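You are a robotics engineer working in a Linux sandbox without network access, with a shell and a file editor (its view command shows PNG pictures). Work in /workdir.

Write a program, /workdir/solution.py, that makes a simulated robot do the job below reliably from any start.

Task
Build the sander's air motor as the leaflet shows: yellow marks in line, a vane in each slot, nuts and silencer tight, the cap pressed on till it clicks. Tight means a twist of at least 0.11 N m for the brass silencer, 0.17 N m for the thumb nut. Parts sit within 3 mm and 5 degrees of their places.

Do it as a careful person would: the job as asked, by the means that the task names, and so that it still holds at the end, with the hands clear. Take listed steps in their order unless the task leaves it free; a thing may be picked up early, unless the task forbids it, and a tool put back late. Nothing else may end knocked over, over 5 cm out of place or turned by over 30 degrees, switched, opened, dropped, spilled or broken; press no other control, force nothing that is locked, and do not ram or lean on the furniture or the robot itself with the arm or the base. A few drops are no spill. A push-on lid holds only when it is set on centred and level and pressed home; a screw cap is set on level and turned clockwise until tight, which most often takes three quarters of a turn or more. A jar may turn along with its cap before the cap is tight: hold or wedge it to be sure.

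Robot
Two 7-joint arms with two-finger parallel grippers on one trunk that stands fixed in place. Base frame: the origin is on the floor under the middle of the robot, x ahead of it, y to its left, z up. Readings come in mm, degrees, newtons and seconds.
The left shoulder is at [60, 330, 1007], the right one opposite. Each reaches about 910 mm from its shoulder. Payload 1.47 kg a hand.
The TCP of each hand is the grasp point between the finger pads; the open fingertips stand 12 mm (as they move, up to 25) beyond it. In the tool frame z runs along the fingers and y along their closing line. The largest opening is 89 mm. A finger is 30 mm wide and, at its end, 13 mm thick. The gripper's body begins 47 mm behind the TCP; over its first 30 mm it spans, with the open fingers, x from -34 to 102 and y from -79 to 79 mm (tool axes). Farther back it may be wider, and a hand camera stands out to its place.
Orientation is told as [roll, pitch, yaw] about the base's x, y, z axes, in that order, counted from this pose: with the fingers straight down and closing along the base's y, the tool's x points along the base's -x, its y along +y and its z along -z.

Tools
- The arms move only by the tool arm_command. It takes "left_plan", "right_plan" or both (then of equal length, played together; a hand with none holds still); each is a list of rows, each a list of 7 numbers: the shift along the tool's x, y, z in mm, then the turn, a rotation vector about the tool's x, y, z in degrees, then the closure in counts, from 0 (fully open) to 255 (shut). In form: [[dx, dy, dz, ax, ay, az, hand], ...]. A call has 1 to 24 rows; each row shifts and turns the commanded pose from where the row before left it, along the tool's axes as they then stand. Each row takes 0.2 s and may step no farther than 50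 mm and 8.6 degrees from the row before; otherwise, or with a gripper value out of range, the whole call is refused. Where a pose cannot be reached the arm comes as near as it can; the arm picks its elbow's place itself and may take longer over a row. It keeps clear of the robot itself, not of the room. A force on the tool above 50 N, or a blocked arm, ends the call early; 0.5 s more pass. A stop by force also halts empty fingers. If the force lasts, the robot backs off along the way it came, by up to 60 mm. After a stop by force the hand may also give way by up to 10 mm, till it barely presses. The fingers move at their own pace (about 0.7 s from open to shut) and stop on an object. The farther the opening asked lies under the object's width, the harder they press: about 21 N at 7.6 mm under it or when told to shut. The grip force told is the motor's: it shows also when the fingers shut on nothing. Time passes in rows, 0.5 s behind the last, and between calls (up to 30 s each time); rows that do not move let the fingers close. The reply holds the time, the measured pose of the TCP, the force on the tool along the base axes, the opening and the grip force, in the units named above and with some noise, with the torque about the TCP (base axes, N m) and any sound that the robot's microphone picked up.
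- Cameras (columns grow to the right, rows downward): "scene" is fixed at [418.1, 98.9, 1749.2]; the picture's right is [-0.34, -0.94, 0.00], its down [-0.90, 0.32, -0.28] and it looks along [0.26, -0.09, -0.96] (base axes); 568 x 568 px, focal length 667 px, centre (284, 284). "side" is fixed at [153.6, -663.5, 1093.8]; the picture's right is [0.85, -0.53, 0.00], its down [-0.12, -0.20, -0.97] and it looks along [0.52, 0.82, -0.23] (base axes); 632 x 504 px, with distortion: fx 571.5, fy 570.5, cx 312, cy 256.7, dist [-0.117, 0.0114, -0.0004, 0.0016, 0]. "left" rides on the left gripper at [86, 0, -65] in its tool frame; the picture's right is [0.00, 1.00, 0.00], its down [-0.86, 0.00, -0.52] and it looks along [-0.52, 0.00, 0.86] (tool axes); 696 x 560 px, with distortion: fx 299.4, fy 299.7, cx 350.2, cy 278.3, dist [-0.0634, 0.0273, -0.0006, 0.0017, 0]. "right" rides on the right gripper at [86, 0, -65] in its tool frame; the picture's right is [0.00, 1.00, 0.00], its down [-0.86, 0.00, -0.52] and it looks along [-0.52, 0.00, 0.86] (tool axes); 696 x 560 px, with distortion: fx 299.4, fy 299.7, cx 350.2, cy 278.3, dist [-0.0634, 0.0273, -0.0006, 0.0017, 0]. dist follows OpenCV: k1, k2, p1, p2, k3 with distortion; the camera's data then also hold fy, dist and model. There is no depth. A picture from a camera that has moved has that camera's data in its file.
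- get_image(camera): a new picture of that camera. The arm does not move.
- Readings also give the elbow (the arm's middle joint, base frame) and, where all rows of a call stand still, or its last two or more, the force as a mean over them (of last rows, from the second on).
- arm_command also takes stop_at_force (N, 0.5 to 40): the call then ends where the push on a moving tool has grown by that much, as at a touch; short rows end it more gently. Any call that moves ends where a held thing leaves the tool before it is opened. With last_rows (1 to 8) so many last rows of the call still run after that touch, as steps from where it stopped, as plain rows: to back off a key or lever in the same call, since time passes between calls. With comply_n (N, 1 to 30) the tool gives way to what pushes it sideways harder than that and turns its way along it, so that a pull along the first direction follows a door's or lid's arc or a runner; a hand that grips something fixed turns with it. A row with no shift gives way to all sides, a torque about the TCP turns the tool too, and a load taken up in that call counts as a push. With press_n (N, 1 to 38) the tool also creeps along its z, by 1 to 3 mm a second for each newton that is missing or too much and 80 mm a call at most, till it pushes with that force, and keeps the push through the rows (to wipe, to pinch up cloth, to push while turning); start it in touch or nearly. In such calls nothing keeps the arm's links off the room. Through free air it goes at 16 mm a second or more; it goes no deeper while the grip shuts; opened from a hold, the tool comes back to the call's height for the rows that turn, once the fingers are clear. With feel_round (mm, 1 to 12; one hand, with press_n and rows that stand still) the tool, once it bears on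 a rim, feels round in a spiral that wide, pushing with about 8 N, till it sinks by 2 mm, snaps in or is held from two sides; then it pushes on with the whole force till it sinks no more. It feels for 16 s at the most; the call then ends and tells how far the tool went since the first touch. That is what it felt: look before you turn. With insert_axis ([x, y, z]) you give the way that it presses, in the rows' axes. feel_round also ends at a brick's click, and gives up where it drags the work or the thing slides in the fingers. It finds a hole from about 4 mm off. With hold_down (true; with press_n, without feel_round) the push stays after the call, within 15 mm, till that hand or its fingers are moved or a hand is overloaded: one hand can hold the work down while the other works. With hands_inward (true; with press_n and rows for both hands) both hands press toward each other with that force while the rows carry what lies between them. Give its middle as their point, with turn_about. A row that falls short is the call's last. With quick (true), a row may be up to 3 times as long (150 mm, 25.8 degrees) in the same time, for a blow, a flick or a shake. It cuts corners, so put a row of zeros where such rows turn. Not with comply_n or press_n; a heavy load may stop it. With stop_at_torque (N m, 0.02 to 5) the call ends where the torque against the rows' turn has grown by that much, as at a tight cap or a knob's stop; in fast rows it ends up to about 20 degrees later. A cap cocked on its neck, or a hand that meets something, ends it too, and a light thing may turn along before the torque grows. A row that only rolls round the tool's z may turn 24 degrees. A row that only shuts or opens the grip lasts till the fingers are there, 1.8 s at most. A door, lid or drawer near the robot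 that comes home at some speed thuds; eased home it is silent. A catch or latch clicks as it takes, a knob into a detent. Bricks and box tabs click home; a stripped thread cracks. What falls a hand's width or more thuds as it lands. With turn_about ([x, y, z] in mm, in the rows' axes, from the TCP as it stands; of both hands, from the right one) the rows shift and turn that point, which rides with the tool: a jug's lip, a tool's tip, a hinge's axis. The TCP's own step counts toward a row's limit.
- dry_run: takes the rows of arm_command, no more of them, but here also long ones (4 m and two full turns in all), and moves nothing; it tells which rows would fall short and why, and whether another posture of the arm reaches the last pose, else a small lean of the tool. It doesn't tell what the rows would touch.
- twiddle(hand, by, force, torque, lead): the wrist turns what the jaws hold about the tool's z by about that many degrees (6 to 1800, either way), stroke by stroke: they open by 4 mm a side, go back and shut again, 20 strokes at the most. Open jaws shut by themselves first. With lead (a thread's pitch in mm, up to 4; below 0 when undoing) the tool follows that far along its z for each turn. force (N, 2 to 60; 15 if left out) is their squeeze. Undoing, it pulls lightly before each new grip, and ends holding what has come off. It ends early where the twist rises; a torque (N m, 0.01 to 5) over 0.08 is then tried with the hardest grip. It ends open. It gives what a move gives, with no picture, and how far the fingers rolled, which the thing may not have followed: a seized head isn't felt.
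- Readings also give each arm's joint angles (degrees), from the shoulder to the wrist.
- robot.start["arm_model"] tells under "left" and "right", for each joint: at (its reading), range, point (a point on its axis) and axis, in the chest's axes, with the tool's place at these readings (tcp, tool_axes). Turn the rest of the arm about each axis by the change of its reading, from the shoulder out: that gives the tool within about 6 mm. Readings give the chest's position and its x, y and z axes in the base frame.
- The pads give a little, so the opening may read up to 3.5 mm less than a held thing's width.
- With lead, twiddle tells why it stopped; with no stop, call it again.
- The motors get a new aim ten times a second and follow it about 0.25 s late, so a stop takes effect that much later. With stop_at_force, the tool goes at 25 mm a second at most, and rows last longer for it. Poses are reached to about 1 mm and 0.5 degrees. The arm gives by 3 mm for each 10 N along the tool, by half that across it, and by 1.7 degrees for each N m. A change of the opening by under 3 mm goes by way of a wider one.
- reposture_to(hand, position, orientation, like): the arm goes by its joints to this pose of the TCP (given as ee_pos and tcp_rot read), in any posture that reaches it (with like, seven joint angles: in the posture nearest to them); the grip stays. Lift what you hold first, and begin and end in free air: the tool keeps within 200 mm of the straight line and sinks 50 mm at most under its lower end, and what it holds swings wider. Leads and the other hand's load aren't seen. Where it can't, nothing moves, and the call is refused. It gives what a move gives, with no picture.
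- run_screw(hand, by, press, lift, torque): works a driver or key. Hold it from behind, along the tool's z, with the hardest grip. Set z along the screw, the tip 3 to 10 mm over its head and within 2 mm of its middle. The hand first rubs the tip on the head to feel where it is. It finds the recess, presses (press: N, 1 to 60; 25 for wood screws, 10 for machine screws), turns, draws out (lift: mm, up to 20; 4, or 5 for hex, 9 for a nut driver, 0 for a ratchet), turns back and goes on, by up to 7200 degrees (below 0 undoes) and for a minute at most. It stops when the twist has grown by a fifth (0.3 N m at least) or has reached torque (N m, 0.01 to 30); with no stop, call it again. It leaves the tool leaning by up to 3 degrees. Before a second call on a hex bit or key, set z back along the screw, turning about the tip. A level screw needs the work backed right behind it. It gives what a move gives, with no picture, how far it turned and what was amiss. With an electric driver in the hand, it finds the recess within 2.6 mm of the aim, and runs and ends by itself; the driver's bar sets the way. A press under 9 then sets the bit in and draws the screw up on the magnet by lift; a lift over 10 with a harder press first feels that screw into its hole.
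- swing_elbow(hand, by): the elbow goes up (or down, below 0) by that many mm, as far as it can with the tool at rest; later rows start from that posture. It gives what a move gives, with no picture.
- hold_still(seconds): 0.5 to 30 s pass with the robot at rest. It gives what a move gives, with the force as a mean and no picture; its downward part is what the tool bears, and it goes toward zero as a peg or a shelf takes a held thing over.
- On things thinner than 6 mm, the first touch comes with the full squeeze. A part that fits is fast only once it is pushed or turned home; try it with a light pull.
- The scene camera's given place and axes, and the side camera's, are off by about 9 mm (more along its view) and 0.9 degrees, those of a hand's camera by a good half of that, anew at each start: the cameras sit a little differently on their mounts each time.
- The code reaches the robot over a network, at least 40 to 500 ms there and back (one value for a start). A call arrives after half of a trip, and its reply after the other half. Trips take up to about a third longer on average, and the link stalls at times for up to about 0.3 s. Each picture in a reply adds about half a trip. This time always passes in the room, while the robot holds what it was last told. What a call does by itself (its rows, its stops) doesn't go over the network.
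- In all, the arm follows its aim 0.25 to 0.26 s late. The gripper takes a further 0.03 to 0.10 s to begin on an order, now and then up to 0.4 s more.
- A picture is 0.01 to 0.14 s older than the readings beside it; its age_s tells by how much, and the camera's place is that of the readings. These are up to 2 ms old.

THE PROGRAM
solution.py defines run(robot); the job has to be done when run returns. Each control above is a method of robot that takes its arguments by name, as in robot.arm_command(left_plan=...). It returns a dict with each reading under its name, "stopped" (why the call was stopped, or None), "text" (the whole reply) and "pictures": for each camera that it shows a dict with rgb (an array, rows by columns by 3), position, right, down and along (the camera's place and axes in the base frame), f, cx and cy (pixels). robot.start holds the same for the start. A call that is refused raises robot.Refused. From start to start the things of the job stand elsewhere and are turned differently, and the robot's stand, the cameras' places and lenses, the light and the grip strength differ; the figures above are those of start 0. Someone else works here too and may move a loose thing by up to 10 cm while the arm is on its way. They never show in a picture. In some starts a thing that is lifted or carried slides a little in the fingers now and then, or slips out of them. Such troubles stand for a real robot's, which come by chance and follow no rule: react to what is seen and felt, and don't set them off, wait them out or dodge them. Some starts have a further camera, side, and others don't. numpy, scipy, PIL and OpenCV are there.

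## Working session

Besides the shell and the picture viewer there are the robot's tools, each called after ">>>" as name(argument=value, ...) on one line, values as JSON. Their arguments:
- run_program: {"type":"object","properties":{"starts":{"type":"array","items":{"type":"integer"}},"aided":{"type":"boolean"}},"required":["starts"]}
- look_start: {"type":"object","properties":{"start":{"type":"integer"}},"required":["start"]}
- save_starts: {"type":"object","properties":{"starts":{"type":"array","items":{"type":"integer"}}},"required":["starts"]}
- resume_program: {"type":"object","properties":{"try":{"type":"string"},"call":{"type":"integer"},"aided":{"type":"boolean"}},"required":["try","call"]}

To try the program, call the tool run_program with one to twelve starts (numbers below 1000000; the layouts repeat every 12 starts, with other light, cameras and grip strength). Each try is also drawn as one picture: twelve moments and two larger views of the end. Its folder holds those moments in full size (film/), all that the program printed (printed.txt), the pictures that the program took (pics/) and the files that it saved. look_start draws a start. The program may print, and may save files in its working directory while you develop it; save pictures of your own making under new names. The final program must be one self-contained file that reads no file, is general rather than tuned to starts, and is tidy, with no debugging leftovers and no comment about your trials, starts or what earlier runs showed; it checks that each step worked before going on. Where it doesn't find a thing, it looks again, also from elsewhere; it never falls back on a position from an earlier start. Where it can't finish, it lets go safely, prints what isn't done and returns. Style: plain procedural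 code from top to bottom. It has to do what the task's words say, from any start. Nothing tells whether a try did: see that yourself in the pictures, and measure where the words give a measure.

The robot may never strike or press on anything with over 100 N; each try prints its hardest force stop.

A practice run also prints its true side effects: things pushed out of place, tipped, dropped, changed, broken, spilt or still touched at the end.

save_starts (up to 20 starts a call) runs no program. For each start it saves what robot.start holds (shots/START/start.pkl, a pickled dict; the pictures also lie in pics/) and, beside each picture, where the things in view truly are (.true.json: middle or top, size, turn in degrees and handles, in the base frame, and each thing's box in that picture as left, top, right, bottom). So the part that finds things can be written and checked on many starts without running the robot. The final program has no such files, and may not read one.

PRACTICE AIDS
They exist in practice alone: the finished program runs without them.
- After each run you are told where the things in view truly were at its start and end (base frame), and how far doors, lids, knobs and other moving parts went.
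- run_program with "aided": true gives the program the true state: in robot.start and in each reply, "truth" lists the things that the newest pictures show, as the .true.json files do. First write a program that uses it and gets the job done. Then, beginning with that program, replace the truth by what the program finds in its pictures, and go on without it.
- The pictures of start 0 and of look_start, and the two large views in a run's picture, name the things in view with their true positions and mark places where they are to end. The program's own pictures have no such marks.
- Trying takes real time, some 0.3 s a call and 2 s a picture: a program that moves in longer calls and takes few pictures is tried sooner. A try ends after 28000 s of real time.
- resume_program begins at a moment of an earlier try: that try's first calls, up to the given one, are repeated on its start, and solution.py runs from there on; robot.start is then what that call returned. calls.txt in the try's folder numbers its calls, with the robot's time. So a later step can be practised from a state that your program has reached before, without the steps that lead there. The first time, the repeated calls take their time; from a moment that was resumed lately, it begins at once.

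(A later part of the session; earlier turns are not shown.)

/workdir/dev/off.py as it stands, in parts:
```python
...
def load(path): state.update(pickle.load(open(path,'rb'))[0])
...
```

```bash
cd /workdir && cat dev/e3.py dev/e4.py; ls shots/0 shots/0/pics 2>/dev/null; cat runs/019_start0/printed.txt | head -60
```

```text
def run(robot):
    start_up(robot, '/workdir/runs/006_start0/state_cal.pkl')
    for h in HANDS: state['housing'][h][2, 3] += 0.7
    park('left')
    v = look('scene')
    H = state['housing']['left']
    state['mount error']['scene'] = inverse(v['eye']) @ pose(np.r_[(H[:2, 3] - spot(v, 'housing')[0][1][:2, 3]), 0]) @ v['eye']
    v['eye'] = v['eye'] @ state['mount error']['scene']
    state['things']['housing'] = H
    survey(v)
    for k, T in state['things'].items(): show(k, T)
    save('survey')
    seat = H @ pose((0, 0, -10))
    held, target = pick('left', 'bearing 1', spun(raised(seat, 7)), range(0, 360, 15))
    target = raised(target, -7)
    h = hover('left', 'bearing', held, target, 10, 5)
    lower('left', held, target, 10, 6.7)
    release('left', 'bearing')
    look('left')
    press('left', H[:3, 3], yaw_and_lean(tool('left'))[0], 15)
    p, share = measure(look('left'), 'bearing', seat); show('bearing %.2f' % share, inverse(seat) @ p)
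    save('bearing')
    seat = H @ pose((0, 0, -21.8))
    held, target = pick('left', 'rotor', spun(seat), range(0, 360, 10))
    h = hover('left', 'rotor', held, target, 22, 35)
    save('rotorhover')
    lower('left', held, target, 22, -1)
    release('left', 'rotor')
    state['things']['rotor'] = target
    p, share = measure(look('left'), 'rotor', target); show('rotor %.2f' % share, inverse(target) @ p)
    save('rotor')
    held, target = pick('left', 'cylinder', [H], (0, 180, -10, 10, 170, 190))
    h = hover('left', 'cylinder', held, target, 52, 15)
    save('cylhover')
    lower('left', held, target, 52, -1)
    release('left', 'cylinder')
    state['things']['cylinder'] = target
    p, share = measure(look('left'), 'cylinder', target); show('cyl %.2f' % share, inverse(target) @ p)
    save('cyl')
def stroke(h, width, rows, step, pitch, squeeze=5, limit=0.12, n=1):
    shut, wide = (int((88.9 - w) / .35) for w in (width - squeeze, width + 8))
    plan = [[0, 0, 0, 0, 0, 0, shut]] + [[0, 0, pitch * step / 360, 0, 0, step, shut]] * rows + [[0, 0, 0, 0, 0, 0, wide]] + [[0, 0, 0, 0, 0, -step, wide]] * rows
    state['closure'][h] = wide
    r = command('arm_command', **{h + '_plan': plan * n}, stop_at_torque=limit)
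    resume_aim(h)
    return r
def explore(h, n, step):
    set_fingers(h, 0)
    for k in range(n):
        r = command('arm_command', **{h + '_plan': [[0, 0, 0, 0, 0, step, 255]] + [[0, 0, 0, 0, 0, 0, 255]] * 2})
        print('  ', (k + 1) * step, r[h + '_tcp_rot'][2], r[h + '_wrist_torque'], r[h + '_contact_force'], r[h + '_grip_width'], r[h + '_gripper_force'], r.get('heard', ''))
    resume_aim(h)
def run(robot):
    start_up(robot, '/workdir/runs/015_start0/state_nuts.pkl')
    h = 'left'
    for y in (45, -45):
        seat = state['housing'][h] @ pose((0, y, 42))
        goal = hand_pose(seat[:3, 3] + (0, 0, 6.4 + 8.5 + 25), bearing_of(h, seat) + 315)
        travel(h, raised(goal, 25), 34)
        descend(h, goal, 3, 5)
        for k in range(8 if y > 0 else 10):
            r = stroke(h, 24.4, 11, 24, 1.0, 8, 0.08)
            if r['stopped']: print(k, r['stopped'][:20]); break
        set_fingers(h, 33)
        if y > 0:
            r = command('twiddle', hand=h, by=500, lead=1.0, torque=0.24); told(r); resume_aim(h); print(r['left_wrist_torque'], r['left_gripper_force'])
        for t in (0.15, 0.2, 0.25, 0.3, 0.35, 0.4, 0.5):
            set_fingers(h, 33)
            travel(h, hand_pose(seat[:3, 3] + (0, 0, 8.5 + 25), bearing_of(h, seat) + 270))
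            set_fingers(h, 0)
            r = command('arm_command', left_plan=[[0, 0, 0, 0, 0, 3 if y > 0 else 8, 255]] * 10, stop_at_torque=t); resume_aim(h)
            print(t, (r['stopped'] or '')[:20], r['left_wrist_torque'], r['left_contact_force'], r.get('heard'))
            if not r['stopped']: break
        set_fingers(h, 33)
        lift(h, 30)
shots/0:
pics
start.pkl

shots/0/pics:
000_left.json
000_left.png
000_left.true.json
000_right.json
000_right.png
000_right.true.json
000_scene.json
000_scene.png
000_scene.true.json
000_side.json
000_side.png
000_side.true.json
   | time: 356.2 | fingers rolled: 183.0 | strokes: 4 | stopped: the twist at the wrist rose to the torque asked for {'stopped': 'the twist at the wrist rose to the torque asked for', 'fingers rolled': 183.0, 'strokes': 4}
[0.01, 0.0, 0.02] 0.0
0.15 stopped in row 8 (le [0.04, 0.02, -0.1] [-0.1, 0.0, 0.2] None
0.2 stopped in row 8 (le [-0.05, 0.02, -0.05] [0.1, -1.1, 0.5] None
0.25  [-0.03, 0.04, 0.1] [1.1, -1.6, 0.3] None
8 stopped in row 6 (le
0.15 stopped in row 10 (l [-0.03, -0.04, -0.1] [-0.4, 0.8, 0.5] None
0.2 stopped in row 4 (le [0.02, 0.02, -0.07] [0.5, 0.3, -0.6] None
0.25  [0.04, 0.0, 0.02] [0.3, 2.3, 0.4] None
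```

View /workdir/start0/pics/000_scene.png

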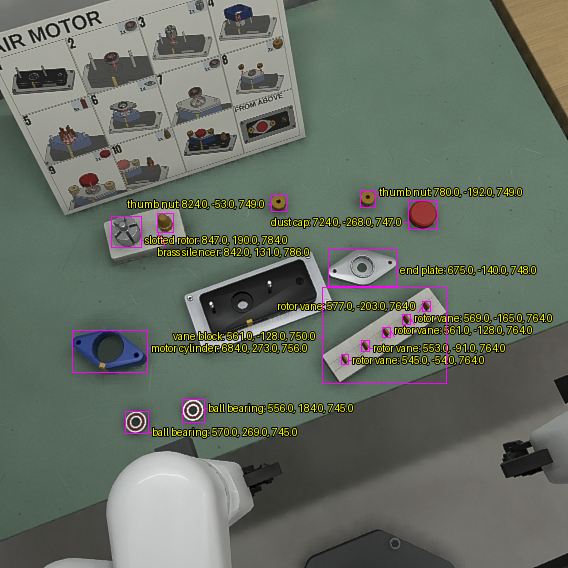

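```bash
cd /workdir && python3 - <<'E'
import json,pickle
for n in range(12):
    t=json.load(open(f'shots/{n}/pics/000_scene.true.json'))
    t=t if isinstance(t,list) else t.get('things',t)
    s=pickle.load(open(f'shots/{n}/start.pkl','rb'))
    if n==0: print(t[0]); print(s.keys())
    print(n,s['chest position'],'side' in s['pictures'],' | '.join(f"{x['name'].split()[-1][:5]} {x['centre'][0]:.0f},{x['centre'][1]:.0f},{x.get('yaw',0):.0f}" for x in t if x['name']!='rotor vane'))
E
cat runs/018_start0/printed.txt | head -50; cat runs/017_start0/printed.txt | head -50
```

```text
{'name': 'ball bearing', 'centre': [556.0, 184.0, 745.0], 'size': [32.0, 32.0, 10.0], 'yaw': -111.0, 'tilt': 0, 'foot_top_z': [740.0, 750.0], 'box': [182, 399, 204, 422]}
dict_keys(['stopped', 'text', 'time', 'left_ee_pos', 'left_tcp_rot', 'left_contact_force', 'left_wrist_torque', 'left_grip_width', 'left_gripper_force', 'left_joint angles', 'left_elbow', 'right_ee_pos', 'right_tcp_rot', 'right_contact_force', 'right_wrist_torque', 'right_grip_width', 'right_gripper_force', 'right_joint angles', 'right_elbow', 'chest position', 'chest axes', 'pictures', 'arm_model'])
0 [-0.0, -0.0, 1007.0] True beari 556,184,-111 | beari 570,269,-127 | rotor 847,190,-95 | cylin 684,273,-123 | plate 675,-140,-101 | nut 824,-53,-101 | nut 780,-192,-123 | cap 724,-268,-59 | silen 842,131,-95 | block 561,-128,-78
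1 [0.0, -0.0, 1007.0] True beari 539,158,-111 | beari 537,259,-116 | rotor 798,223,-60 | cylin 677,251,-123 | plate 643,-183,-57 | nut 724,-88,-92 | nut 805,-168,-62 | cap 701,-293,-73 | silen 828,171,-60 | block 527,-184,-88
2 [-0.2, 0.0, 1007.0] True beari 536,222,-104 | beari 625,284,-77 | rotor 782,190,-84 | cylin 738,313,-123 | plate 700,-142,-84 | nut 803,-11,-67 | nut 746,-236,-69 | cap 702,-315,-82 | silen 788,130,-84 | block 785,164,-84
3 [0.1, -0.1, 1007.3] True beari 612,144,-84 | beari 578,236,-97 | rotor 776,294,-58 | cylin 676,310,-83 | plate 708,-167,-75 | nut 786,-31,-109 | nut 788,-205,-82 | cap 610,-297,-94 | silen 807,243,-58 | block 566,-140,-80
4 [0.1, 0.1, 1007.1] True beari 613,201,-82 | beari 693,171,-106 | rotor 859,167,-105 | cylin 677,313,-92 | plate 609,-205,-98 | nut 716,-176,-61 | nut 769,-138,-88 | cap 710,-299,-107 | silen 843,109,-105 | block 525,-221,-87
5 [-0.1, -0.0, 1007.0] True beari 529,196,-103 | beari 627,330,-53 | rotor 845,211,-129 | cylin 680,226,-107 | plate 581,-64,-57 | nut 814,-70,-85 | nut 804,-198,-56 | cap 740,-322,-86 | silen 808,164,-129 | block 560,-251,-71
6 [-0.1, -0.0, 1007.1] True beari 529,166,-87 | beari 535,289,-53 | rotor 797,161,-73 | cylin 696,217,-106 | plate 665,-147,-94 | nut 791,-136,-63 | nut 885,-112,-92 | cap 719,-280,-73 | silen 814,104,-73 | block 556,-86,-104
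7 [-0.1, 0.0, 1006.9] True beari 708,193,-81 | beari 599,299,-96 | rotor 847,149,-97 | cylin 758,304,-118 | plate 713,-130,-74 | nut 846,-133,-80 | nut 895,-128,-85 | cap 718,-245,-97 | silen 840,89,-97 | block 604,-160,-89
8 [0.1, -0.0, 1006.9] True beari 565,102,-98 | beari 556,227,-70 | rotor 853,235,-89 | cylin 706,202,-67 | plate 822,-40,-120 | nut 707,-89,-75 | nut 702,-216,-71 | cap 688,-323,-103 | silen 854,175,-89 | block 596,-203,-89
9 [-0.1, -0.1, 1007.0] True beari 573,177,-91 | beari 619,304,-119 | rotor 871,172,-114 | cylin 739,236,-83 | plate 722,-195,-93 | nut 766,-5,-94 | nut 770,-100,-65 | cap 745,-318,-59 | silen 846,117,-114 | block 557,-193,-94
10 [0.1, 0.0, 1007.3] True beari 609,208,-99 | beari 578,327,-100 | rotor 779,264,-95 | cylin 651,315,-83 | plate 679,-150,-99 | nut 816,-76,-121 | nut 761,-184,-88 | cap 725,-329,-83 | silen 773,204,-95 | block 557,-188,-104
11 [-0.0, -0.2, 1007.1] True beari 585,155,-72 | beari 609,322,-74 | rotor 828,207,-124 | cylin 670,205,-68 | plate 687,-155,-95 | nut 791,-114,-122 | nut 779,-239,-54 | cap 708,-289,-113 | silen 794,157,-124 | block 593,-207,-82
8 stopped in row 9 (le
40 0.26
   | time: 345.0 | fingers rolled: 90.0 | strokes: 2 {'stopped': None, 'fingers rolled': 90.0, 'strokes': 2}
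40 0.26
   | time: 353.1 | fingers rolled: 90.0 | strokes: 2 {'stopped': None, 'fingers rolled': 90.0, 'strokes': 2}
8 stopped in row 8 (le
30 0.26
   | time: 434.8 | fingers rolled: 90.0 | strokes: 3 {'stopped': None, 'fingers rolled': 90.0, 'strokes': 3}
60 0.26
   | time: 443.5 | fingers rolled: 90.0 | strokes: 2 {'stopped': None, 'fingers rolled': 90.0, 'strokes': 2}
60 0.4
   | time: 451.9 | fingers rolled: 90.0 | strokes: 2 {'stopped': None, 'fingers rolled': 90.0, 'strokes': 2}
60 0.6
   | time: 474.4 | fingers rolled: 90.0 | strokes: 2 {'stopped': None, 'fingers rolled': 90.0, 'strokes': 2}
60 0.9
   | time: 488.8 | fingers rolled: 90.0 | strokes: 2 {'stopped': None, 'fingers rolled': 90.0, 'strokes': 2}
60 1.5
   | time: 511.2 | fingers rolled: 90.0 | strokes: 2 {'stopped': None, 'fingers rolled': 90.0, 'strokes': 2}
9 stopped in row 4 (le
   5 -114.4 [0.0, -0.04, 0.06] [3.1, -2.3, 0.1] 24.0 21.3 
   10 -119.5 [-0.1, -0.16, 0.06] [5.5, -1.3, -0.2] 24.2 20.9 
   15 -124.5 [-0.06, -0.07, 0.12] [2.8, -1.1, 0.7] 24.2 20.8 
   20 -129.2 [-0.09, -0.16, 0.1] [6.0, -2.2, -0.7] 24.2 21.2 
   25 -134.6 [-0.08, -0.17, 0.1] [5.8, -3.6, 0.4] 24.7 21.4 
   30 -139.7 [0.0, -0.07, 0.06] [3.7, -3.0, 0.4] 24.7 20.6 
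   35 -144.9 [-0.13, -0.13, 0.05] [1.8, -1.3, 0.3] 24.7 20.8 
   40 -149.8 [0.01, -0.04, 0.02] [2.2, -2.2, 0.3] 24.7 21.3 
   45 -154.8 [0.0, -0.04, 0.02] [2.7, -3.7, -0.7] 23.9 20.6 
   50 -159.6 [-0.02, -0.05, 0.15] [2.6, -2.5, 0.1] 23.9 20.8 
   55 -164.5 [-0.06, -0.04, 0.13] [3.0, -2.6, -0.8] 24.5 20.7 
   60 -169.4 [0.07, 0.01, 0.08] [1.6, -1.9, 1.2] 24.5 20.6 
   65 -174.5 [-0.16, -0.08, 0.06] [3.0, -3.2, -0.8] 24.5 21.1 
   70 -179.9 [-0.07, -0.02, 0.05] [1.9, -3.1, -0.3] 24.5 21.0 
   75 175.4 [0.03, -0.02, -0.04] [1.7, -3.3, -0.2] 24.2 20.9 
   80 170.5 [0.02, -0.06, 0.11] [0.2, -2.9, 0.5] 24.2 20.6 
  plan silencer {'left': np.float64(31.0), 'right': inf} 30.0
  silencer seen 0.72 [839.91 129.99 765.  ] [ 0.   0.  -2.4]
  plan silencer {'left': np.float64(30.9)} 30.0
  in hand 0.60 w 23.8 [ 0.78 -0.34  0.7 ] [-0.2  1.   0.3]
True
at [-0.71 -0.05  5.9 ] [ 0.1  0.1 -0.3]
SAVED sil call 215 sim 385.2 real 236
0 [ 0.3  1.1 -0. ] 
1 [ 0.   2.2 -1.2] 
2 [ 0.4  1.9 -1.3] 
3 [ 0.6  1.1 -3.1] 
4 [ 0.6  1.6 -3.3] 
5 [ 0.5  2.3 -4.1] 
6 [ 0.4  1.8 -5.1] 
7 [-0.1  1.3 -5.9] 
7 stopped in row 15 (r
   5 -49.6 [0.04, -0.01, 0.2] [0.2, 0.1, -0.6] 21.9 20.8 
   10 -54.6 [0.01, 0.02, 0.18] [-1.7, -0.5, -0.5] 22.3 20.9 
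   15 -59.2 [-0.01, -0.04, 0.27] [0.1, 0.0, 0.3] 22.8 20.5 
   20 -64.5 [0.0, 0.03, 0.27] [-0.4, -0.9, -0.7] 23.3 20.8 
   25 -69.7 [0.01, 0.01, 0.18] [-0.2, 0.1, -0.2] 23.3 20.4 
   30 -74.4 [0.04, -0.02, 0.18] [0.8, 0.9, -0.8] 23.9 21.1 
   35 -79.9 [0.04, -0.04, 0.05] [0.1, -0.1, -2.2] 23.9 21.1 
   40 -84.9 [-0.02, 0.02, 0.06] [-0.9, -0.6, -0.1] 23.7 21.3 
   45 -89.7 [0.03, 0.0, 0.05] [0.4, 0.4, 0.3] 23.7 20.9 
   50 -94.9 [0.03, 0.02, -0.01] [0.4, -0.3, -0.8] 22.8 21.4 
   55 -99.8 [-0.03, 0.05, 0.1] [-2.3, -0.5, 0.3] 22.2 21.1 
   60 -104.3 [-0.03, 0.03, 0.32] [-0.3, -0.6, -0.3] 22.7 20.9 
   65 -109.2 [0.03, 0.03, 0.23] [0.3, 0.4, 0.0] 23.3 20.6 
   70 -114.5 [0.0, -0.04, 0.17] [-0.2, 1.1, 1.7] 23.6 21.1 
   75 -119.6 [0.01, 0.03, 0.21] [0.6, 0.4, 1.3] 24.1 21.2 
   80 -124.7 [-0.03, 0.06, 0.06] [-0.3, -0.6, 0.9] 24.1 21.0 
   85 -129.9 [0.01, -0.01, 0.06] [0.7, -0.7, -0.3] 23.6 20.9 
```

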